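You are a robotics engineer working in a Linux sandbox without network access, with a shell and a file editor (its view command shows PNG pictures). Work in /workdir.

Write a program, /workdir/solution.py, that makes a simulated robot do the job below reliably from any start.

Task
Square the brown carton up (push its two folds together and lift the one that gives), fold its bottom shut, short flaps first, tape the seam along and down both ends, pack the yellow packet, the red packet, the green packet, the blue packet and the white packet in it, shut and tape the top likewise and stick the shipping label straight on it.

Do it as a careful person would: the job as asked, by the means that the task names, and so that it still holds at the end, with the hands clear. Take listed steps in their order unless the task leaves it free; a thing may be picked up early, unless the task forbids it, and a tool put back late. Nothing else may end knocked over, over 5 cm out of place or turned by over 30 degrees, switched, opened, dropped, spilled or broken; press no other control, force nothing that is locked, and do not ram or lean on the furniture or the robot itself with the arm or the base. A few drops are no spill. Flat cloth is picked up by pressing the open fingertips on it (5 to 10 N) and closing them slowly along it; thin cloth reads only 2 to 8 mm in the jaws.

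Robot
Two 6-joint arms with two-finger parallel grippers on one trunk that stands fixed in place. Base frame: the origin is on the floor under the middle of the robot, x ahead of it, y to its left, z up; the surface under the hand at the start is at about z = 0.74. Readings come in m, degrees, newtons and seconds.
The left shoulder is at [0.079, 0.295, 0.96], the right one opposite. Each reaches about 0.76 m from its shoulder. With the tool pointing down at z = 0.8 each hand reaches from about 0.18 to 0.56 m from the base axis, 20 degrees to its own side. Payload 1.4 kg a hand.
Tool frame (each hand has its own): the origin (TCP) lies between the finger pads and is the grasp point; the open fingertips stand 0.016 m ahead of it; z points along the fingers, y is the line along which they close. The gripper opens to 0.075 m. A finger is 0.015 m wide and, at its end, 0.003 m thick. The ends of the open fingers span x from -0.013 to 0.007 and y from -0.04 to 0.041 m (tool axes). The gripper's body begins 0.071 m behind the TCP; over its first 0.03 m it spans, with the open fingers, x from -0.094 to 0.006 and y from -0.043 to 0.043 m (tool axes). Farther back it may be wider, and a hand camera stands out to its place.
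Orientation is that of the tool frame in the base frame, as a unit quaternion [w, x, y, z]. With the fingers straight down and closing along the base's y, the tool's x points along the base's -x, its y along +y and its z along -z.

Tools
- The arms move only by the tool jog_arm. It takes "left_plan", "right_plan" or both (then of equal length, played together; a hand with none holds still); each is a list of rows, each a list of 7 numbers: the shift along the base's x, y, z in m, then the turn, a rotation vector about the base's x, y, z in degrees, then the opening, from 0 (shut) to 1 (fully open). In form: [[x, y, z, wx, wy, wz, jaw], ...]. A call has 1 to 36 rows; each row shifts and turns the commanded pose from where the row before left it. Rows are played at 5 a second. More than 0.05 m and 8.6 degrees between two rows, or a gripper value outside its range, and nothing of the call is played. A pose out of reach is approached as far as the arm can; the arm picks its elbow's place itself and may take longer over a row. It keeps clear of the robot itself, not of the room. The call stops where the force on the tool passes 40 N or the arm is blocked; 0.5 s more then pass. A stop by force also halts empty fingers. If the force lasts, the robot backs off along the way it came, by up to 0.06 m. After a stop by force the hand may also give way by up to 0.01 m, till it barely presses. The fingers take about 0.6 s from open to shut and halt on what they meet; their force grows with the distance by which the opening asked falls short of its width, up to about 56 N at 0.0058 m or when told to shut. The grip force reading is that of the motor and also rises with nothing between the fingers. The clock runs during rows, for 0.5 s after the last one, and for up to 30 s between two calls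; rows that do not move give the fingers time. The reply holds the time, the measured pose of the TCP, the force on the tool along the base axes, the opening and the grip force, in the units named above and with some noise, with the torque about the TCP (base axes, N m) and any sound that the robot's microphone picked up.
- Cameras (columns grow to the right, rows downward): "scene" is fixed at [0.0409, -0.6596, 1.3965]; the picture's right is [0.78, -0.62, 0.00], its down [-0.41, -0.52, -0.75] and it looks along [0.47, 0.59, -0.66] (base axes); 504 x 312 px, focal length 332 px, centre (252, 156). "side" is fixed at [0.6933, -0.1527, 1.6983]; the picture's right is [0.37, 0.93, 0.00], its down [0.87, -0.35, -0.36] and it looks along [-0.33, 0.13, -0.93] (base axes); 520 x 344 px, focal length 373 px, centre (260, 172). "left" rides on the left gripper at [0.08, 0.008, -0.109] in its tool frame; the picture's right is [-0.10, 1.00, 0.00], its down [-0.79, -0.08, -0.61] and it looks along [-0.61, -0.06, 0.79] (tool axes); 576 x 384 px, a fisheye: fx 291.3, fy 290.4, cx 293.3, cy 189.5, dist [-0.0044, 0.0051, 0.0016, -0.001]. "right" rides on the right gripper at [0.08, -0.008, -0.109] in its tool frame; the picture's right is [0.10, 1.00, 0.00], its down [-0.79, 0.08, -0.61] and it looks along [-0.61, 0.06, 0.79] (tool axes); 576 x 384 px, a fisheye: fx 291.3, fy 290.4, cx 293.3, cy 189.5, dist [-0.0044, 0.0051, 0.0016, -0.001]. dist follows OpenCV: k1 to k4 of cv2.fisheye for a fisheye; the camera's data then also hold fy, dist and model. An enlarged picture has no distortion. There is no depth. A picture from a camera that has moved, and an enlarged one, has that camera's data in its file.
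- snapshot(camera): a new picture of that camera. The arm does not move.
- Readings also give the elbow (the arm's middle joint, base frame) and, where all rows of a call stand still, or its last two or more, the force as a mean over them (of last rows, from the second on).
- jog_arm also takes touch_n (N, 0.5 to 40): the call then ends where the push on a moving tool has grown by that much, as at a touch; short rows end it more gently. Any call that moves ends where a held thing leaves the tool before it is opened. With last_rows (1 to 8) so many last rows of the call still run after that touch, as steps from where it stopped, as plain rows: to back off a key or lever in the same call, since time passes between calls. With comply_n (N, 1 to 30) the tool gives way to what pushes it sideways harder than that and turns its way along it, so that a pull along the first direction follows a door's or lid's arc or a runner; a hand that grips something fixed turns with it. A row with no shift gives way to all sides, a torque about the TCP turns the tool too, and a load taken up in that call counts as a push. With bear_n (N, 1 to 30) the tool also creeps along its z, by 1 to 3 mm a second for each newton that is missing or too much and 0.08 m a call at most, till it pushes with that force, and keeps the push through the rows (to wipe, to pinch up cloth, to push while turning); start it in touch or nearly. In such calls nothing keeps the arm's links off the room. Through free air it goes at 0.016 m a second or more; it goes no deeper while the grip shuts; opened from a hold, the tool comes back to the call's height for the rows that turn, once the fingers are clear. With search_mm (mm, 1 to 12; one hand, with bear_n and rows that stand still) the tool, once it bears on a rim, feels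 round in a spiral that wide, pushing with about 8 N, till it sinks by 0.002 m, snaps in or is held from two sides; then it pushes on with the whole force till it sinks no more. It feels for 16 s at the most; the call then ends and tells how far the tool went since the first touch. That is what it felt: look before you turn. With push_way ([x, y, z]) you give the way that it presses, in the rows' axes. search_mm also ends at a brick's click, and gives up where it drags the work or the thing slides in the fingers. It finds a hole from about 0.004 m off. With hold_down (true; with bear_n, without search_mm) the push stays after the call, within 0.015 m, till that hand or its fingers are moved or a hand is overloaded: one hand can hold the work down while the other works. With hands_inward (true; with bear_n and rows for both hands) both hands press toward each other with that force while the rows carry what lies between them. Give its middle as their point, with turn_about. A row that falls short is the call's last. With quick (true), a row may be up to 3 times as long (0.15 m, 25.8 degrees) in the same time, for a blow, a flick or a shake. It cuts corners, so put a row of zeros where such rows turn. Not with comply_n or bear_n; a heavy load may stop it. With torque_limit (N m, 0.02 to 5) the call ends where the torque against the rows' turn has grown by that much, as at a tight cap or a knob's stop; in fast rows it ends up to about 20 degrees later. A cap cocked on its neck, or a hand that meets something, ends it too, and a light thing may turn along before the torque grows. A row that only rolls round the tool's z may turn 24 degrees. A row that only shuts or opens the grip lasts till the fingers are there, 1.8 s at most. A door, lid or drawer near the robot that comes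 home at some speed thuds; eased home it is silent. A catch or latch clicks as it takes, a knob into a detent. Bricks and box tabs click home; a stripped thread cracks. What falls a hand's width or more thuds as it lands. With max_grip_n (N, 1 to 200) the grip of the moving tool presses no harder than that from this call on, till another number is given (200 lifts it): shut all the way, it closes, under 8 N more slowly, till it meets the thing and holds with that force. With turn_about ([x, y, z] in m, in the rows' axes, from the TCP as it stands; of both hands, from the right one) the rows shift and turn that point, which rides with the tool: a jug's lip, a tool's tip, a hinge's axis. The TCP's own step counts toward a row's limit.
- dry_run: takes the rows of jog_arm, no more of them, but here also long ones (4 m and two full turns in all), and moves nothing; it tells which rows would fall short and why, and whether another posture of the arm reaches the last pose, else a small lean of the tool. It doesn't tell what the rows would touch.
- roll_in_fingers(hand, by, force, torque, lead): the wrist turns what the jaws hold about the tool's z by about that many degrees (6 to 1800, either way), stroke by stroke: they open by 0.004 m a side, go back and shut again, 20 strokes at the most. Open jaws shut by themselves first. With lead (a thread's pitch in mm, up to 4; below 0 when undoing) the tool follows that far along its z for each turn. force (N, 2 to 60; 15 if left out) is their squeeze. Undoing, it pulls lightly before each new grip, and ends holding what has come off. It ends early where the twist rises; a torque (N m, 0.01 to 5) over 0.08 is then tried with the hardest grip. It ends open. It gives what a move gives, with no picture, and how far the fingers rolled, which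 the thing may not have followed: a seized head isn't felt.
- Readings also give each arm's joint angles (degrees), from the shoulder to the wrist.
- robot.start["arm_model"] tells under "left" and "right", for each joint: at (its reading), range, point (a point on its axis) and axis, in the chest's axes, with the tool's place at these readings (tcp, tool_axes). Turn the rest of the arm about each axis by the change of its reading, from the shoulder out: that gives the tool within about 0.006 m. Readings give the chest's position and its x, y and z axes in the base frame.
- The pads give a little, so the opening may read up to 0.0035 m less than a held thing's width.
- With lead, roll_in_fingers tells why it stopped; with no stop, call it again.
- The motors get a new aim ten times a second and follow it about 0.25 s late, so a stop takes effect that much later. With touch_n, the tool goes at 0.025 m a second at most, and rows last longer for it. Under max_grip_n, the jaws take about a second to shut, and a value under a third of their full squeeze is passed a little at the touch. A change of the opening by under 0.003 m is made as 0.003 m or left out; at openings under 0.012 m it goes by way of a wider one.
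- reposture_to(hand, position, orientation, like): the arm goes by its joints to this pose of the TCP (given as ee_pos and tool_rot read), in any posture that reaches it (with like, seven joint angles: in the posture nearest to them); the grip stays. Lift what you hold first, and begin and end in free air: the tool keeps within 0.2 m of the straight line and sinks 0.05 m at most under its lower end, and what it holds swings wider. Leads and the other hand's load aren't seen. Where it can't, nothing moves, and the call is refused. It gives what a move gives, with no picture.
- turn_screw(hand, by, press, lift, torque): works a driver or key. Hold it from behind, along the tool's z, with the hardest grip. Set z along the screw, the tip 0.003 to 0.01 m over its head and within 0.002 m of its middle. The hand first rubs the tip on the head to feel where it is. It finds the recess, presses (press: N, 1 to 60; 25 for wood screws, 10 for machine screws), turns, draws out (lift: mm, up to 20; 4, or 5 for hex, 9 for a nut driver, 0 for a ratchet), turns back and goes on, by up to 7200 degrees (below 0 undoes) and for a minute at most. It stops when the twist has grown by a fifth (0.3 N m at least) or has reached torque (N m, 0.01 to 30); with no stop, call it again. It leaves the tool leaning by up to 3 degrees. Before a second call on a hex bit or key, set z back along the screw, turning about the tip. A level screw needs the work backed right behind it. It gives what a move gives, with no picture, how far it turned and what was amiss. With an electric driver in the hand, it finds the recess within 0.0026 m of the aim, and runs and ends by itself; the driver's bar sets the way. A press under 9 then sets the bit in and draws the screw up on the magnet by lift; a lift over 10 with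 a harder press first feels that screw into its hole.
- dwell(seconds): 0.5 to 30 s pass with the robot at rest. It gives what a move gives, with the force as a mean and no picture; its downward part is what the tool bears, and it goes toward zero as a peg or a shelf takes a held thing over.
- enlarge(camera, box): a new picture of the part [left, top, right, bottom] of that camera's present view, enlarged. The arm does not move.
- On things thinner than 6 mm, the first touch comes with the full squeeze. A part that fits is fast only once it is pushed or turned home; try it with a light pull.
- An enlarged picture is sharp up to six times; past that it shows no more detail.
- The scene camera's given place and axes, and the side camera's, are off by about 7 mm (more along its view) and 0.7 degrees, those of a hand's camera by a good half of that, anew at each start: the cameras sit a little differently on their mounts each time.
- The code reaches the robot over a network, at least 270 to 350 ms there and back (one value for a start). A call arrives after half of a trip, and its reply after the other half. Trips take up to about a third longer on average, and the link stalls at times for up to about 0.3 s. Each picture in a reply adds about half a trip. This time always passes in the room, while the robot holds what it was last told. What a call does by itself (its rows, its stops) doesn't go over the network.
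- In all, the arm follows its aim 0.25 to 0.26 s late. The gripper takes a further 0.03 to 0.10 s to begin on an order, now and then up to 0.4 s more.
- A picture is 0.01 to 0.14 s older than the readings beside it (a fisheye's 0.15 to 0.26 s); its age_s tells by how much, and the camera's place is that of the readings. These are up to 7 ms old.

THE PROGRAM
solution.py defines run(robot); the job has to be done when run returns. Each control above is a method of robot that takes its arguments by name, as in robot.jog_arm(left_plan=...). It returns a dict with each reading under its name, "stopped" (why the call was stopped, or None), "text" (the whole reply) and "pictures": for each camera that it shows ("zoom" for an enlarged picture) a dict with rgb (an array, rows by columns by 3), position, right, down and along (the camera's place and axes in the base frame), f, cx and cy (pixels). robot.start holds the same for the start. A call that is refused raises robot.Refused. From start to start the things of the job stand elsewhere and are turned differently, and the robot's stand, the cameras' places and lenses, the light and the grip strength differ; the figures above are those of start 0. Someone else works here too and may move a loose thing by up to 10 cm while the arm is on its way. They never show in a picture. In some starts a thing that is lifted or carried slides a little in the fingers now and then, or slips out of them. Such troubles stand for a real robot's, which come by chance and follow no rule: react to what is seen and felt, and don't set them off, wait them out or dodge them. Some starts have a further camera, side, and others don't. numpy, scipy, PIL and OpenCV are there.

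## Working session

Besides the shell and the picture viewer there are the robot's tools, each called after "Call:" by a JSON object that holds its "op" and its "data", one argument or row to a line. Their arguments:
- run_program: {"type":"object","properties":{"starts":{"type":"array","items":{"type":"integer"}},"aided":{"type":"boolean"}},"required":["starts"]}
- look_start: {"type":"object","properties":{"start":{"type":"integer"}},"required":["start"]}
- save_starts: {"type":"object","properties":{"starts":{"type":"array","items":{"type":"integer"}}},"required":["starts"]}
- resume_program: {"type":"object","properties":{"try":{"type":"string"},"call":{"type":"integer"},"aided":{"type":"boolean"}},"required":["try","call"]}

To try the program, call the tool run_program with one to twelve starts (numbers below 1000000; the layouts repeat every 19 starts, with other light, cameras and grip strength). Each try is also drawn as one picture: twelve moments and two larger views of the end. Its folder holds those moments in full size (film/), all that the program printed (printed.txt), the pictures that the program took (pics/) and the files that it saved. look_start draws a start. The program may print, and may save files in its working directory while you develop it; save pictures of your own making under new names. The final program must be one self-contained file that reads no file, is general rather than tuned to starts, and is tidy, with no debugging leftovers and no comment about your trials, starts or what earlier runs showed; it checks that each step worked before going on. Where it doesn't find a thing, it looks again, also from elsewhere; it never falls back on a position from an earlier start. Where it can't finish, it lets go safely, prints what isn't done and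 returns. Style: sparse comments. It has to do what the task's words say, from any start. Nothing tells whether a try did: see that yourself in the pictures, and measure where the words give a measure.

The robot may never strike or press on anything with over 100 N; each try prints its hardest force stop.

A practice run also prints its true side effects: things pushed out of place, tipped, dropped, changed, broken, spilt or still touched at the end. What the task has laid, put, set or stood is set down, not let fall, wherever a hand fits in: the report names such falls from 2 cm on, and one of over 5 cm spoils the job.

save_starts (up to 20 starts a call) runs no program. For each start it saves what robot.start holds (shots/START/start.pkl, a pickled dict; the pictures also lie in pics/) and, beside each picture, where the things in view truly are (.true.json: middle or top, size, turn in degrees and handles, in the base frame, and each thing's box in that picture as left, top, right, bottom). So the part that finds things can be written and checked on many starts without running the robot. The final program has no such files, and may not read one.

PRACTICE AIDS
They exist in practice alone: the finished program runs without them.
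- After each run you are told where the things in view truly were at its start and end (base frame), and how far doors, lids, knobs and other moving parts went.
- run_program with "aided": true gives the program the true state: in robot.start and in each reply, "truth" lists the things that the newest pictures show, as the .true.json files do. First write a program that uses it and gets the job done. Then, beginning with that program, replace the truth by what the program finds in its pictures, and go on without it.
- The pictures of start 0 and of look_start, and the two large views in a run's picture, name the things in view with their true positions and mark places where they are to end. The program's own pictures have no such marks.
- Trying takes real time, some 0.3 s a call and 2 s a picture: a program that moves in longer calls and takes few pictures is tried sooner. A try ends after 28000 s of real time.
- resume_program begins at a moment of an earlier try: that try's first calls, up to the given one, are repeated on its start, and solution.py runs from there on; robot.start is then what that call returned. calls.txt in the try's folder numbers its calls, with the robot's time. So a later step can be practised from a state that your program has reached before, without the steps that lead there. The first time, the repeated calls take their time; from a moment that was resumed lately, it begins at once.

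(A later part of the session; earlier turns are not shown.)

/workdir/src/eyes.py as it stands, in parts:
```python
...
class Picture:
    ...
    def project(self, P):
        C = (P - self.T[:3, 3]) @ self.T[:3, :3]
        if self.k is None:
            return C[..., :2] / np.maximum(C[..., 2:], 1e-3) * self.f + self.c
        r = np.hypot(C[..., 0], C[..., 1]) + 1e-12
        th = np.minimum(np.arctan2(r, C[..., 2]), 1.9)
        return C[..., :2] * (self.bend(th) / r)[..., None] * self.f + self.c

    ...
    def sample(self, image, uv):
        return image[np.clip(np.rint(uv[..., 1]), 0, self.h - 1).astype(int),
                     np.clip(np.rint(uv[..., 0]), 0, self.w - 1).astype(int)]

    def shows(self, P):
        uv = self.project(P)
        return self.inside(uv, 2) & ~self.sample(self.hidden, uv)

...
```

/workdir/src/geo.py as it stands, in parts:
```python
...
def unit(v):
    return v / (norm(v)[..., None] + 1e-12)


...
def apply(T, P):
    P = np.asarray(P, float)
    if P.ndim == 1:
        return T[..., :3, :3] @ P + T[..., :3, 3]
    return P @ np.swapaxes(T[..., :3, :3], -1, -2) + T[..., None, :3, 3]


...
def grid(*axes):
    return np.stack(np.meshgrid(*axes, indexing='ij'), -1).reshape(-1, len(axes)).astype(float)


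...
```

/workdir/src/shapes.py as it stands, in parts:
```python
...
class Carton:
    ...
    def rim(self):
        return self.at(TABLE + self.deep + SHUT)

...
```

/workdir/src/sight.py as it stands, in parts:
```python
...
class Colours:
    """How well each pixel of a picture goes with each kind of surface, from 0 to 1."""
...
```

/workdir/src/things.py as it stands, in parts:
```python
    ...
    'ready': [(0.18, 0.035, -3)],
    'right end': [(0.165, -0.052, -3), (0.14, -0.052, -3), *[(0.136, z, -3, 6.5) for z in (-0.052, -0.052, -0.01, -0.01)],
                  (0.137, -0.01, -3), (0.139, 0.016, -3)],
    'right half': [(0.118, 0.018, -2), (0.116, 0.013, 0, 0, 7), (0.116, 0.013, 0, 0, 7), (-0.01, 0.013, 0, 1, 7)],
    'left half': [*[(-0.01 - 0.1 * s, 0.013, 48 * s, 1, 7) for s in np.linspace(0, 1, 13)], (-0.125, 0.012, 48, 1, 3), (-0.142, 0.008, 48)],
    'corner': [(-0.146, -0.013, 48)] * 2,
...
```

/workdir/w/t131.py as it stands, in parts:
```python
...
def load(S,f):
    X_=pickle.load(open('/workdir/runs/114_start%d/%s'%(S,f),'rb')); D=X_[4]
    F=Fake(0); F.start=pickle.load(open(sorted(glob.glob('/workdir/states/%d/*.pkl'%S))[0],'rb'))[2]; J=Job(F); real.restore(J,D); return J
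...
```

```bash
cd /workdir/runs/114_start65; ls *.jpg | tr '\n' ' '; python3 -c "
import cv2,numpy as np,glob
fs=sorted(glob.glob('fit*.jpg'),key=lambda f:int(f[3:-4]))
pick=lambda n:[f for f in fs if int(f[3:-4])>n][0]
L=[pick(350),pick(901),pick(917),pick(1053)]; print(L)
cv2.imwrite('/tmp/v.jpg',np.vstack([cv2.resize(cv2.imread(f)[:250,:1152],None,fx=1.4,fy=1.4) for f in L]))"
```

```text
fit1001.jpg fit1017.jpg fit1029.jpg fit1041.jpg fit1050.jpg fit106.jpg fit1135.jpg fit1184.jpg fit161.jpg fit183.jpg fit202.jpg fit223.jpg fit242.jpg fit261.jpg fit284.jpg fit299.jpg fit360.jpg fit378.jpg fit390.jpg fit399.jpg fit463.jpg fit484.jpg fit503.jpg fit524.jpg fit543.jpg fit771.jpg fit787.jpg fit810.jpg fit825.jpg fit917.jpg fit929.jpg fit947.jpg fit965.jpg fit983.jpg step_0.jpg step_1.jpg step_10.jpg step_11.jpg step_12.jpg step_13.jpg step_14.jpg step_15.jpg step_16.jpg step_17.jpg step_18.jpg step_2.jpg step_3.jpg step_4.jpg step_5.jpg step_6.jpg step_7.jpg step_8.jpg step_9.jpg step_trouble1001.jpg step_trouble350.jpg step_trouble901.jpg ['fit360.jpg', 'fit917.jpg', 'fit929.jpg', 'fit1135.jpg']
```

View /tmp/v.jpg

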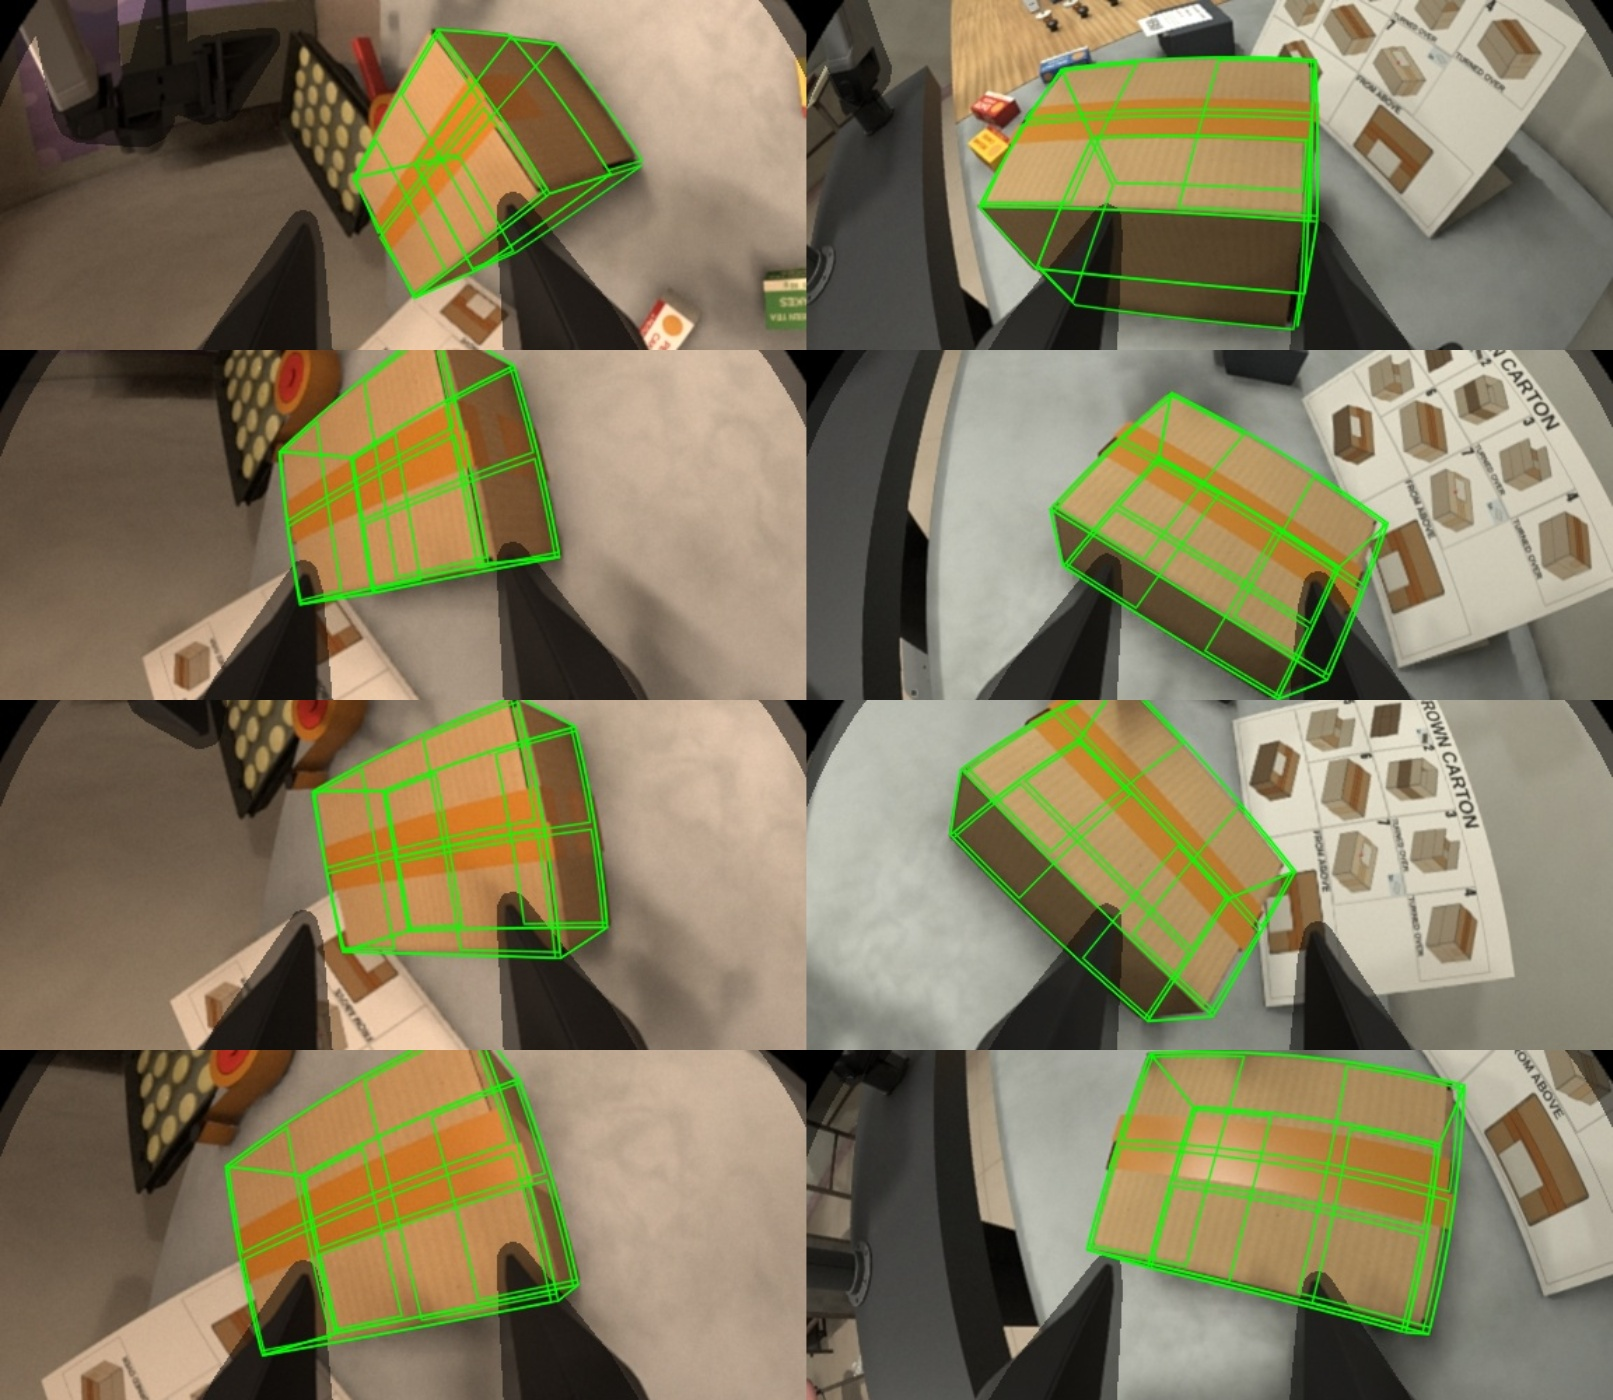

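```bash
cd /workdir; for d in runs/114_* runs/106_*; do echo ${d#*start} $(grep -E "roller (right|left)|weight|step (6|15) " $d/log.txt | sed -E 's/== step 6.*/BOT/; s/== step 15.*/TOP/; s/ +roller //; s/ lean.*//; s/left end/LE/; s/right end/RE/; s/right half/RH/; s/left half/LH/; s/ +weight/| W/; s/rip,? ?/r/g; s/snap,? ?/S/g; s/ a-?[0-9]+//; s/ z-?[0-9]+//; s/ \[/[/; s/\] w/]/'); done
```

```text
57 BOT | W 4.23 RE[rr]2 RH[rrrr]2 LH[rrrrr]-2 LE[rr]1 TOP | W 3.68 RE[rr]-2 RH[rrr]-6 LH[rrrrr]-7 LE[rrSr]-2
58 BOT | W 4.30 RE[rr]2 RH[rrrr]3 LH[rrrrr]-2 LE[rr]1 TOP | W 3.03 RE[rr]-0 RH[rrr]-6 LH[rrrrr]-6 LE[rrSr]0
59 BOT | W 5.12 RE[rr]6 RH[rrr]3 LH[rrrrr]-1 LE[rr]-1 TOP | W 3.97 RE[rSrSrSrSr]-0 RH[rrrr]-3 LH[rrrrr]-8 LE[rrSr]-4
60 BOT | W 3.78 RE[rr]0 RH[rrrr]1 LH[rrrrr]-4 LE[rr]1 TOP | W 4.97 RE[rrr]2 RH[rrrr]-1 LH[rrrrr]-3 LE[rSr]4
62 BOT | W 3.68 RE[rr]-1 RH[rrrr]-2 LH[rrrrr]-5 LE[rr]-3
63 BOT | W 4.06 RE[rr]0 RH[rrrr]1 LH[rrrrr]-0 LE[rr]2 TOP | W 4.00 RE[rrr]-0 RH[rrr]-2 LH[rrrrr]-5 LE[rrSr]-3
64 BOT | W 4.31 RE[rr]3 RH[rrr]0 LH[rrrrr]-1 LE[rr]0
65 BOT | W 3.39 RE[rrr]-0 RH[rrrr]-6 LH[rrrr]-4 LE[r]-4 | W 3.49 RE[rr]-3 RH[rrr]-6 LH[rrrrr]-6 LE[rr]1 TOP | W 3.08 RE[rr]-2 RH[S]-11 RE[]-13 RE[rrrr]5 RH[rrr]-5 LH[rrrr]-0 LE[r]11 | W 2.82 RE[rrr]-5 RH[S]-19 RE[]-14 RE[rrr]4 RH[Sr]-10 LH[rrrr]-3 LE[rrSr]-2
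66 BOT | W 3.39 RE[rr]-1 RH[rrrr]-2 LH[rrrrr]-4 LE[rr]-2 TOP | W 3.91 RE[rr]-3 RH[rrr]-10 LH[rrrrr]-9 LE[rrSr]-3
68 BOT | W 4.24 RE[rr]-1 RH[rrrr]-4 LH[rrrrr]-4 LE[rr]-3 TOP | W 4.22 RE[rrr]1 RH[rrr]-5 LH[rrrrr]-4 LE[rrSr]1
72 BOT | W 4.23 RE[rr]2 RH[rrrr]7 LH[rrrr]-1 LE[rr]0 TOP | W 5.02 RE[rr]3 RH[rrrr]-2 LH[rrrrr]-2 LE[rrSr]6
73 BOT | W 3.89 RE[rr]-3 RH[rrrr]-1 LH[rrrrr]-6 LE[rr]-4 TOP | W 4.64 RE[rr]-2 RH[rrr]-4 LH[rrrrr]-4 LE[rrSr]-1
42 BOT | W 4.38 RE[rr]-0 RH[rrr]1 LH[rrrrr]-5 LE[]-9 | W 5.89 RE[rr]0 RH[rrrr]-0 LH[rrrrr]-4 LE[rr]3 TOP | W 5.08 RE[rrr]-1 RH[rrrr]-3 LH[rrrrr]-4 LE[rrSr]6
43 BOT | W 3.57 RE[rr]-2 RH[rrr]-4 LH[rrrr]-6 LE[rr]-1
44 BOT | W 4.48 RE[rr]3 RH[rrr]-0 LH[rrrrr]-1 LE[rr]0 TOP | W 4.57 RE[rrr]3 RH[rrr]-3 LH[rrrr]-2 LE[rrSr]4 | W 2.82 RE[rr]-2 RH[rrrr]-8 LH[rrrr]-8 LE[rrSr]-4 | W 2.82 RE[rr]2 RH[rrrr]-6 LH[rrrrr]-7 LE[rrSr]-2 | W 2.82 RE[rr]2 RH[rrr]-8 LH[rrrrr]-7 LE[rrSr]-3
45 BOT | W 4.66 RE[rr]2 RH[rrrr]-0 LH[rrrrr]-3 LE[rr]1 TOP | W 4.85 RE[rr]6 RH[rrrr]2 LH[rrrrr]1 LE[rrSr]11
46 BOT | W 4.03 RE[rr]-0 RH[rrrr]-4 LH[rrrr]-5 LE[rr]-4 TOP | W 4.69 RE[rr]-2 RH[rrr]-7 LH[rrrrr]-6 LE[rrSr]-0
47 BOT | W 4.25 RE[rr]-2 RH[rrrr]-2 LH[rrrrr]-6 LE[rr]0 TOP | W 5.17 RE[rrr]-1 RH[rrrr]-4 LH[rrrrr]-5 LE[rrSr]2
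48 BOT | W 3.91 RE[rrr]-3 RH[rr]-4 LH[rrr]-4 LE[rr]-3 TOP | W 5.25 RE[rrr]-2 RH[S]-7 RE[]-10 RE[rrr]4 RH[rrr]1 LH[rrrrr]-0 LE[rrSr]3
50 BOT | W 3.96 RE[rr]0 RH[rrr]-1 LH[rrrrr]-3 LE[rr]-0 | W 4.77 RE[rr]1 RH[rrrr]0 LH[rrrrr]-2 LE[rr]2
51 BOT | W 3.61 RE[rr]-1 RH[rrrr]3 LH[rrrrr]-3 LE[rr]-1 TOP | W 4.93 RE[rr]3 RH[rrr]-1 LH[rrrrr]-2 LE[rrSr]4
52 BOT | W 4.79 RE[rr]-2 RH[rrrr]-2 LH[rrrrr]-4 LE[rr]-0 TOP | W 4.51 RE[rr]-1 RH[rrr]-4 LH[rrrrr]-5 LE[rrSr]-1
55 BOT | W 4.26 RE[rr]-1 RH[rrr]-3 LH[rrrrr]-3 LE[r]-5 | W 4.43 RE[rr]-2 RH[rrrr]-4 LH[rrrrr]-7 LE[rr]-3 TOP | W 5.45 RE[rr]2 RH[rrrr]-6 LH[rrrrr]-3 LE[rrSr]7
56 BOT | W 3.99 RE[rr]0 RH[rrr]-4 LH[rrrrr]-4 LE[rr]-3 TOP | W 5.44 RE[rrr]2 RH[rrr]-5 LH[rrrrr]-1 LE[rrSr]4
```

```bash
cd /workdir/w; sed -n '55,135p' ../src/shapes.py; cat > t132.py <<'E'
from t131 import *
for f in sorted(glob.glob('/workdir/runs/114_*/fit*.pkl')+glob.glob('/workdir/runs/106_*/fit*.pkl')):
    pics,g,a,k,D,T=pickle.load(open(f,'rb')); c=D['room']['carton']
    if not c.standing or c.near<80: continue
    for p in pics:
      for end in(-1,1):
        pts=apply(c.rim(),grid([end*.124],(-.01,0,.01,-.06,-.05,.05,.06),np.linspace(-.012,-.044,5))).reshape(7,5,3)
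        face=unit(p.T[:3,3]-pts.mean((0,1)))@c.rim()[:3,0]*end
        if face<.3 or p.shows(pts).mean()<.9: continue
        C=Colours(p); s=p.sample(C.strength,p.project(pts)); l=p.sample(C.light,p.project(pts))
        print(f[14:],end,'face %.2f'%face,(s[:3].mean(0)-s[3:].mean(0)).round(2),'base %.2f light %.2f'%(s[3:].mean(),l.mean()))
E
timeout 500 python3 t132.py | head -60
```

```text
@dataclass(frozen=True)
class Carton:
    """Lying, its upper end faces the robot. The angles are those of the upper end's flaps."""
    x: float
    y: float
    yaw: float
    shear: float = 0
    standing: bool = False
    floored: bool = False
    near: float = 0
    far: float = 0
    ends: float = 0

    @property
    def deep(self):
        return SHUT if self.floored else HALF_HIGH + FLAP

    def at(self, z):
        return placed(self.x, self.y, z, self.yaw)

    def rim(self):
        return self.at(TABLE + self.deep + SHUT)

    def covers(self, point):
        return (np.abs(apply(inv(self.at(0)), point)[:2]) < (HALF_LONG, HALF_SHORT)).all()

    def frame(self):
        if self.standing:
            return self.at(TABLE + self.deep)
        return self.at(TABLE + 0.004 + (HALF_SHORT - 0.004) * cos(self.shear)) @ pose(R=rot(X, 90))

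    def plates(self):
        less = 0.0046 * abs(sin(self.shear))
        end, side = (HALF_LONG - less) * X, (HALF_SHORT - less) * vec(sin(self.shear), cos(self.shear), 0)
        corners = [-end - side, end - side, end + side, side - end]
        plates = []
        for k, upper in enumerate((self.near, self.ends, self.far, self.ends)):
            a, b = corners[k], corners[(k + 1) % 4]
            along = unit(b - a)
            inward = vec(-along[1], along[0], 0)
            plates.append(np.array([a, b, b, a]) + np.outer((1, 1, -1, -1), Z * HALF_HIGH))
            for up, bent in ((1, upper), (-1, 90 * self.floored)):
                foot = np.array([a + along * 0.004, b - along * 0.004]) + Z * up * HALF_HIGH
                plates.append(np.vstack([foot, foot[::-1] + FLAP * (Z * up * cos(bent) + inward * sin(bent))]))
        return apply(self.frame(), np.vstack(plates)).reshape(-1, 4, 3)

    def shape(self):
        return moved(FLAT_SHAPE, self.at(TABLE)) if self.shear > 80 else [('card', [traced(p, 6) for p in self.plates()])]

    def boxes(self):
        return [Box(pose(p.mean(0), tool(p[3] - p[0], p[1] - p[0])), (norm(p[1] - p[0]), 0.004, norm(p[3] - p[0])))
                for p in self.plates()]


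FLAT_SHAPE = [('card', prism(rectangle(-0.2025, 0.2025, -0.134, 0.134, 0.012), 0.012, 8))]
GUN_SHAPE = [('handle', [circle(ROLL + Z * 0.027, 0.037)] + block((0.13, 0.02, 0.034), vec(-0.089, -0.017, 0))),
             ('roll', prism(circle(ROLL + Z * 0.024, 0.053), 0.048, 1))]
HUB_SHAPE = [('handle', [circle(ROLL + Z * 0.027, 0.037, 40)])]
LABEL_SHAPE = [('paper', [traced(rectangle(-0.038, 0.038, -0.057, 0.057, 0), 4)]),
               ('feeder', [traced(rectangle(-0.056, 0.056, -0.022, 0.079, 0), 4)])]
LEAFLET_SLOPE = pose(R=rot(Y, -60))
106_start42/fit337.pkl -1 face 0.61 [-0.01 -0.01 -0.01 -0.02 -0.01] base 0.41 light 0.47
106_start42/fit423.pkl -1 face 0.35 [-0.   -0.   -0.01  0.01  0.  ] base 0.40 light 0.53
106_start42/fit455.pkl -1 face 0.38 [ 0.05  0.   -0.   -0.02 -0.02] base 0.42 light 0.43
106_start42/fit551.pkl 1 face 0.31 [0.1  0.07 0.05 0.05 0.02] base 0.47 light 0.37
106_start42/fit801.pkl -1 face 0.35 [ 0.01 -0.01  0.02  0.01  0.  ] base 0.40 light 0.48
106_start42/fit940.pkl -1 face 0.39 [0.42 0.36 0.31 0.27 0.25] base 0.40 light 0.46
106_start43/fit400.pkl -1 face 0.34 [0.25 0.22 0.22 0.2  0.21] base 0.44 light 0.57
106_start43/fit421.pkl 1 face 0.37 [0.07 0.06 0.05 0.05 0.04] base 0.44 light 0.43
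106_start44/fit1285.pkl -1 face 0.45 [0.21 0.2  0.19 0.19 0.18] base 0.39 light 0.52
106_start44/fit1297.pkl -1 face 0.35 [0.21 0.12 0.1  0.08 0.07] base 0.39 light 0.55
106_start44/fit280.pkl -1 face 0.46 [ 0.04  0.    0.01  0.01 -0.  ] base 0.41 light 0.58
106_start44/fit393.pkl -1 face 0.35 [0.17 0.16 0.12 0.12 0.1 ] base 0.47 light 0.47
106_start44/fit393.pkl 1 face 0.31 [0.02 0.03 0.03 0.06 0.02] base 0.45 light 0.36
106_start44/fit610.pkl -1 face 0.51 [-0.    0.02  0.    0.    0.01] base 0.40 light 0.52
106_start44/fit704.pkl -1 face 0.37 [0.16 0.14 0.11 0.1  0.09] base 0.38 light 0.58
106_start44/fit710.pkl -1 face 0.31 [0.18 0.06 0.05 0.04 0.02] base 0.38 light 0.58
106_start44/fit728.pkl -1 face 0.38 [0.29 0.14 0.13 0.11 0.1 ] base 0.39 light 0.53
106_start44/fit734.pkl -1 face 0.32 [0.25 0.1  0.07 0.06 0.06] base 0.38 light 0.54
106_start44/fit837.pkl -1 face 0.50 [0.28 0.28 0.26 0.24 0.23] base 0.40 light 0.48
106_start44/fit970.pkl -1 face 0.36 [0.25 0.13 0.09 0.08 0.07] base 0.39 light 0.48
106_start45/fit329.pkl -1 face 0.48 [-0.01 -0.   -0.   -0.   -0.  ] base 0.41 light 0.64
106_start45/fit934.pkl -1 face 0.51 [0.37 0.32 0.31 0.27 0.24] base 0.41 light 0.51
106_start45/fit948.pkl -1 face 0.35 [0.34 0.18 0.16 0.13 0.09] base 0.38 light 0.55
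106_start45/fit980.pkl -1 face 0.33 [0.23 0.13 0.11 0.08 0.05] base 0.40 light 0.56
106_start45/fit996.pkl -1 face 0.41 [0.41 0.26 0.22 0.19 0.15] base 0.39 light 0.50
106_start46/fit447.pkl -1 face 0.45 [-0.02 -0.   -0.02  0.01 -0.01] base 0.40 light 0.53
106_start46/fit546.pkl -1 face 0.44 [0.31 0.27 0.26 0.26 0.25] base 0.41 light 0.52
106_start46/fit954.pkl -1 face 0.48 [0.39 0.36 0.36 0.32 0.32] base 0.38 light 0.55
106_start47/fit279.pkl -1 face 0.41 [-0.02  0.02  0.    0.    0.  ] base 0.39 light 0.64
106_start47/fit628.pkl -1 face 0.46 [ 0.01  0.    0.   -0.   -0.  ] base 0.39 light 0.56
106_start47/fit752.pkl -1 face 0.49 [0.45 0.37 0.36 0.32 0.3 ] base 0.39 light 0.50
106_start48/fit296.pkl -1 face 0.56 [ 0.09  0.02  0.02 -0.01  0.01] base 0.40 light 0.52
106_start48/fit396.pkl 1 face 0.43 [0.28 0.25 0.24 0.23 0.23] base 0.47 light 0.42
106_start48/fit617.pkl -1 face 0.60 [-0.01  0.   -0.01  0.   -0.01] base 0.40 light 0.57
106_start50/fit252.pkl -1 face 0.63 [ 0.    0.01 -0.01  0.01  0.06] base 0.42 light 0.48
106_start50/fit349.pkl -1 face 0.37 [0.25 0.26 0.22 0.22 0.19] base 0.41 light 0.56
106_start50/fit359.pkl -1 face 0.54 [0.35 0.34 0.36 0.33 0.38] base 0.42 light 0.52
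106_start51/fit260.pkl -1 face 0.56 [ 0.   -0.01 -0.    0.01  0.  ] base 0.42 light 0.62
106_start51/fit574.pkl -1 face 0.56 [-0.    0.   -0.01  0.   -0.  ] base 0.41 light 0.58
106_start51/fit700.pkl -1 face 0.45 [0.42 0.43 0.38 0.39 0.37] base 0.40 light 0.53
106_start52/fit309.pkl -1 face 0.41 [-0.01  0.04 -0.02  0.01 -0.02] base 0.41 light 0.62
106_start52/fit431.pkl 1 face 0.50 [0.16 0.15 0.18 0.16 0.16] base 0.48 light 0.41
106_start52/fit694.pkl -1 face 0.43 [ 0.02  0.01 -0.    0.   -0.  ] base 0.39 light 0.68
106_start52/fit804.pkl -1 face 0.35 [0.3  0.15 0.13 0.1  0.09] base 0.40 light 0.58
106_start52/fit832.pkl -1 face 0.40 [0.49 0.39 0.42 0.38 0.45] base 0.39 light 0.55
106_start55/fit893.pkl -1 face 0.40 [0.34 0.32 0.3  0.36 0.35] base 0.40 light 0.54
106_start56/fit359.pkl -1 face 0.42 [ 0.02 -0.   -0.   -0.01 -0.  ] base 0.42 light 0.42
106_start56/fit464.pkl -1 face 0.30 [ 0.08  0.03  0.   -0.02  0.06] base 0.46 light 0.43
106_start56/fit828.pkl -1 face 0.50 [0.57 0.58 0.57 0.41 0.43] base 0.41 light 0.44
114_start58/fit297.pkl -1 face 0.51 [-0.   -0.01 -0.   -0.01  0.  ] base 0.40 light 0.56
114_start58/fit805.pkl -1 face 0.54 [ 0.07  0.02 -0.   -0.01  0.01] base 0.37 light 0.58
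114_start59/fit771.pkl -1 face 0.53 [ 0.04  0.02  0.01  0.   -0.03] base 0.38 light 0.51
114_start63/fit924.pkl -1 face 0.48 [ 0.11 -0.   -0.01 -0.01  0.01] base 0.40 light 0.56
114_start65/fit1041.pkl -1 face 0.49 [0.36 0.28 0.07 0.01 0.  ] base 0.42 light 0.47
114_start65/fit284.pkl -1 face 0.39 [ 0.04  0.01  0.01 -0.01 -0.01] base 0.43 light 0.51
114_start65/fit810.pkl -1 face 0.46 [ 0.04 -0.01  0.01 -0.01 -0.  ] base 0.42 light 0.53
114_start66/fit285.pkl -1 face 0.45 [ 0.01  0.   -0.02  0.01  0.  ] base 0.39 light 0.61
114_start66/fit709.pkl -1 face 0.48 [0.11 0.11 0.01 0.   0.01] base 0.35 light 0.49
114_start68/fit296.pkl -1 face 0.38 [ 0.01  0.   -0.01 -0.02 -0.02] base 0.42 light 0.58
114_start68/fit778.pkl -1 face 0.42 [ 0.01  0.01  0.   -0.   -0.01] base 0.40 light 0.62
```

```bash
cd /workdir; grep -B5 -A10 "robot's body; short" runs/114_start73/log.txt | tail -16 | cut -c1-200; echo; ./lc 114_start63 "step 2" 26 190;  echo; ./lc 114_start63 "step 13" 44 190 | grep -v -E "roller|sight"; echo; ./lc 114_start57 "step 9" 24 190
```

```text
== step 10 packing the red packet call 644 t1167
  #648 see red True [0.226 0.234] err[ 0 -2  0] dyaw0.4
   likeness 0.92 ('left', 'red') [0. 0. 8.]
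  #663 see red True [0.225 0.177] err[-4  0  0] dyaw0.6
   >> 1209s ["right hand out of reach, approached as far as the arm can: row 7 (row 7: the arm would meet the robot's body; short by 0.008 m and 0.0 degrees)"]
!! TROUBLE packing the red packet : right hand out of reach, approached as far as the arm can: row 7 (row 7: the arm would meet the robot's body; short by 0.008 m and 0.0 degrees) ['pack:86', 'pack:19
   t1209 l p[0.27  0.467 0.998] e[0. 0. 0.] er0.0 F[ 0.4  0.3 -1.3] o0.0722 g0 q[-35   5  96  79  90 -35]
   t1209 r p[0.246 0.168 0.775] e[0. 0. 0.] er0.0 F[-0.2  0.1  3.3] o0.0749 g0 q[ 66  68  45  69  70 -96]
  #682 fit True q0.87 (0.436 -0.176 -39 sh0 SF e8 n3 f0) err[ 4 -3  1] dyaw1.6 tilt90 bW=92 fB=90 lB=90 lW=88 cpu0.2
  #686 see red True [0.225 0.178] err[-4  1  0] dyaw0.5
   likeness 0.87 ('right', 'red') [-24.   0.   9.]
   coloured 0.52
   now (0.436 -0.176 -39 sh0 SF e8 n3 f0) err[ 5 -3  1] dyaw1.6 tilt90 bB=90 bW=92 rB=90 rW=88
== step 11 packing the green packet call 703 t1283
  #713 see green True [0.462 0.091] err[ 2 -1  0] dyaw-0.3
   likeness 0.92 ('left', 'green') [0. 0. 8.]

== step 2 making room call 117 t177
 #121 see yellow True [0.282 0.016] err[ 1 -3 0] dyaw0.6
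 likeness 0.75 ('left', 'yellow') [0. 0. 8.]
 #135 see green True [0.431 0.013] err[1 0 0] dyaw0.8
!! TROUBLE making room : stopped in row 3 (left hand): the held thing left the tool; the commanded pose is now the measured one ['make_room:53', 'clear_away:163', 'move:130', 'pick:95', 'mov
 t229 l p[0.429 0.013 0.812] e[0. 0. 0.] er0.0 F[ 7.2 -5.6 0.1] o0.0348 g0 q[38 62 49 69 90 -1]
 t229 r p[ 0.272 -0.47 0.999] e[0. 0. 0.] er0.0 F[-0.8 0.2 -0.9] o0.0547 g0 q[-34 7 93 79 90 -34]
 #163 fit True q0.93 (0.468 -0.283 -80 sh87 L e0 n0 f0) err[ 2 -2 1] dyaw0.7 tilt0 bW=178
 #176 see green True [0.435 0.008] err[ 2 -1 0] dyaw0.1
 #179 see green True [0.433 0.008] err[ 0 -1 0] dyaw-0.0
 likeness 0.94 ('left', 'green') [0. 0. 8.]
 #194 see white True [ 0.603 -0.126] err[-2 -6 0] dyaw1.1
 likeness 0.40 ('right', 'white') [ 0. 0. 13.]
!! TROUBLE making room : the white packet has slipped ['make_room:53', 'clear_away:163', 'fetch:141', 'move:131', 'set_down:102', 'check_hold:65', 'require:27'] call 214
 t331 l p[0.27 0.47 1. ] e[ 1. 0. -0.] er0.4 F[1.4 1.6 0.3] o0.0720 g0 q[-35 6 94 80 90 -35]
 t331 r p[ 0.361 -0.138 0.828] e[-3. 1. -3.] er1.5 F[ 2.9 2.5 -3.4] o0.0499 g8 q[ 41 21 121 31 130 78]
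 #233 fit True q0.93 (0.466 -0.283 -80 sh87 L e0 n0 f0) err[ 1 -2 1] dyaw-0.0 tilt0 bW=178
 #252 see white True [ 0.251 -0.098] err[ 0 -5 0] dyaw1.1
 #261 see white True [ 0.253 -0.097] err[ 2 -4 0] dyaw0.4
 likeness 0.90 ('left', 'white') [0. 0. 8.]
== step 3 squaring the carton call 287 t427
 #299 fit True q0.90 (0.467 -0.284 -80 sh87 L e0 n0 f0) err[ 3 -3 1] dyaw-0.1 tilt0 bW=178
 #321 fit True q0.94 (0.478 -0.301 -90 sh6 L e0 n0 f0) err[ 3 -2 0] dyaw0.3 tilt0 bW=97 lW=83 rW=83
 now (0.478 -0.301 -90 sh6 L e0 n0 f0) err[ 3 -2 0] dyaw0.3 tilt0 bW=97 lW=83 rW=83
== step 4 standing it up call 324 t513
 #342 fit True q0.93 (0.481 -0.286 -89 sh6 L e0 n0 f0) err[ 5 -5 0] dyaw-0.3 tilt0 bW=96 lW=84 rW=84

== step 13 packing the white packet call 664 t1231
 #674 see white True [0.254 0.228] err[ 0 -2 0] dyaw0.2
 likeness 0.40 ('left', 'white') [0. 0. 8.]
!! TROUBLE packing the white packet : the white packet has slipped ['pack:86', 'pack:191', 'move:131', 'set_down:102', 'check_hold:65', 'require:27'] call 694
 t1271 l p[0.277 0.175 0.817] e[ 1. -1. 0.] er0.8 F[-3.5 2.1 0.1] o0.0480 g10 q[ 32 15 128 37 90 -8]
 t1271 r p[ 0.271 -0.469 1.001] e[1. 1. 1.] er0.3 F[ 1. -0.6 0. ] o0.0583 g0 q[-33 8 93 80 90 -33]
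!! TROUBLE packing the white packet : stopped in row 6 (left hand): the held thing left the tool; the commanded pose is now the measured one ['recover:119', 'let_go:111', 'free_hand:117', 's
 t1276 l p[0.272 0.184 0.817] e[0. 0. 0.] er0.0 F[ 0.9 0.7 -0.1] o0.0221 g0 q[ 36 11 133 36 90 -42]
 t1276 r p[ 0.271 -0.469 1.001] e[0. 0. 0.] er0.0 F[ 0.2 -0.7 0.8] o0.0583 g0 q[-34 8 93 80 90 -33]
 #714 fit True q0.80 (0.429 -0.173 -41 sh0 SF e1 n1 f1) err[ 3 -3 1] dyaw0.8
 #727 see white True [0.271 0.18 ] err[ 0 -2 0] dyaw-0.4
 #736 see white True [0.273 0.179] err[ 2 -3 0] dyaw0.7
 likeness 0.95 ('left', 'white') [0. 0. 8.]
 #759 see white True [0.275 0.176] err[ 1 -1 0] dyaw0.3
 likeness 0.95 ('right', 'white') [0. 0. 9.]
 coloured 0.50
 now (0.429 -0.173 -41 sh0 SF e1 n1 f1) err[ 3 -3 1] dyaw0.8 
== step 14 folding the top call 776 t1390
 #788 fit True q0.86 (0.428 -0.173 -41 sh0 SF e1 n1 f1) err[ 2 -3 1] dyaw0.6
 #804 fit True q0.80 (0.428 -0.173 -42 sh0 SF e60 n1 f1) err[ 3 -3 1] dyaw0.1 lT=54 rT=55
 #827 fit True q0.92 (0.449 -0.180 -40 sh0 SF e90 n90 f1) err[ 6 -2 1] dyaw0.8 bT=86 lT=89 rT=90
 #842 fit True q0.88 (0.444 -0.184 -43 sh0 SF e90 n90 f90) err[ 0 -2 1] dyaw-0.6 bT=90 fT=89 lT=90 rT=90
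 now (0.444 -0.184 -43 sh0 SF e90 n90 f90) err[ 0 -2 1] dyaw-0.6 bT=90 fT=89 lT=90 rT=90 
== step 15 taping the top call 845 t1548
 #848 see gun True [ 0.432 -0.614] err[ 1 -1 0] dyaw0.4
!! TROUBLE taping the top : stopped in row 5 (right hand): the held thing left the tool; the commanded pose is now the measured one ['seal:82', 'tape:388', 'travel:232', 'play:112'] call 856
 t1566 l p[ 0.378 -0.119 0.86 ] e[0. 0. 0.] er0.0 F[-1.4 2.3 5.5] o0.0552 g0 q[55 43 74 36 97 12]
 t1566 r p[ 0.49 -0.598 0.858] e[0. 0. 0.] er0.0 F[ 3.9 -3.3 -0.5] o0.0000 g43 q[-47 48 75 40 66 86]
 #875 fit True q0.93 (0.447 -0.186 -42 sh0 SF e90 n56 f51) err[ 3 -4 1] dyaw0.1 bT=53 fT=52 lT=89 rT=89
 #888 see gun True [ 0.46 -0.611] err[ 0 -3 0] dyaw0.0
 #900 fit True q0.79 (0.445 -0.184 -42 sh0 SF e90 n56 f51) err[ 1 -2 1] dyaw-0.2 bT=53 fT=52 lT=89 rT=89
 #912 fit True q0.91 (0.455 -0.157 -33 sh0 SF e90 n56 f51) err[ 2 -3 1] dyaw0.1 bT=53 fT=52 lT=89 rT=89
 #924 fit True q0.90 (0.457 -0.157 -32 sh0 SF e90 n90 f51) err[ 4 -2 1] dyaw1.0 bT=88 fT=52 lT=90 rT=90
 #933 fit True q0.88 (0.451 -0.155 -33 sh0 SF e90 n90 f90) err[-2 0 1] dyaw0.1 bT=90 fT=90 lT=90 rT=90
 #936 see gun True [ 0.461 -0.609] err[ 1 -1 0] dyaw-0.1
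 weight 4.00

== step 9 packing the yellow packet call 483 t897
 #487 see yellow True [0.328 0.109] err[0 1 0] dyaw0.7
!! TROUBLE packing the yellow packet : stopped in row 3 (right hand): the held thing left the tool; the commanded pose is now the measured one ['pack:86', 'pack:194', 'pick:95', 'move:116', 
 t919 l p[0.268 0.472 1. ] e[0. 0. 0.] er0.0 F[-0.7 -0.2 -1.6] o0.0750 g0 q[-35 6 94 79 91 -35]
 t919 r p[0.328 0.081 0.813] e[0. 0. 0.] er0.0 F[-0.9 -1.6 -1. ] o0.0339 g0 q[ 54 43 84 37 77 -37]
 #515 fit True q0.86 (0.436 -0.174 -41 sh0 SF e4 n2 f4) err[ 4 -1 1] dyaw0.0
 #528 see yellow True [0.334 0.039] err[2 1 0] dyaw0.0
 #538 see yellow True [0.332 0.036] err[ 0 -2 0] dyaw-0.1
!! TROUBLE packing the yellow packet : stopped in row 3 (left hand): the held thing left the tool; the commanded pose is now the measured one ['pack:86', 'pack:191', 'move:130', 'pick:95', '
 t1009 l p[0.335 0.048 0.813] e[0. 0. 0.] er0.0 F[-0.2 -0.1 -1. ] o0.0374 g0 q[ 37 23 120 20 65 -54]
 t1009 r p[ 0.271 -0.469 0.999] e[0. 0. 0.] er0.0 F[ 0.4 -0.9 -0.1] o0.0750 g0 q[-34 6 94 80 90 -33]
 #570 fit True q0.93 (0.440 -0.175 -41 sh0 SF e7 n-0 f3) err[ 8 -3 1] dyaw-0.2
 #589 see yellow True [0.338 0.044] err[2 0 0] dyaw0.7
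 #598 see yellow True [0.337 0.042] err[ 1 -2 0] dyaw-0.3
 >> 1073s ['the left forearm leant on something, up to 22 N']
 >> 1077s ['the left forearm leant on something, up to 20 N']
 >> 1078s ['the left forearm leant on something, up to 11 N']
 >> 1080s ['the left forearm leant on something, up to 11 N']
 >> 1082s ['the left forearm leant on something, up to 10 N']
 >> 1084s ['the left forearm leant on something, up to 11 N']
 >> 1086s ['the left forearm leant on something, up to 11 N']
 likeness 0.91 ('left', 'yellow') [24. 0. 8.]
 #625 see yellow True [0.334 0.068] err[-1 2 0] dyaw0.1
 likeness 0.60 ('right', 'yellow') [-24. 0. 9.]
```

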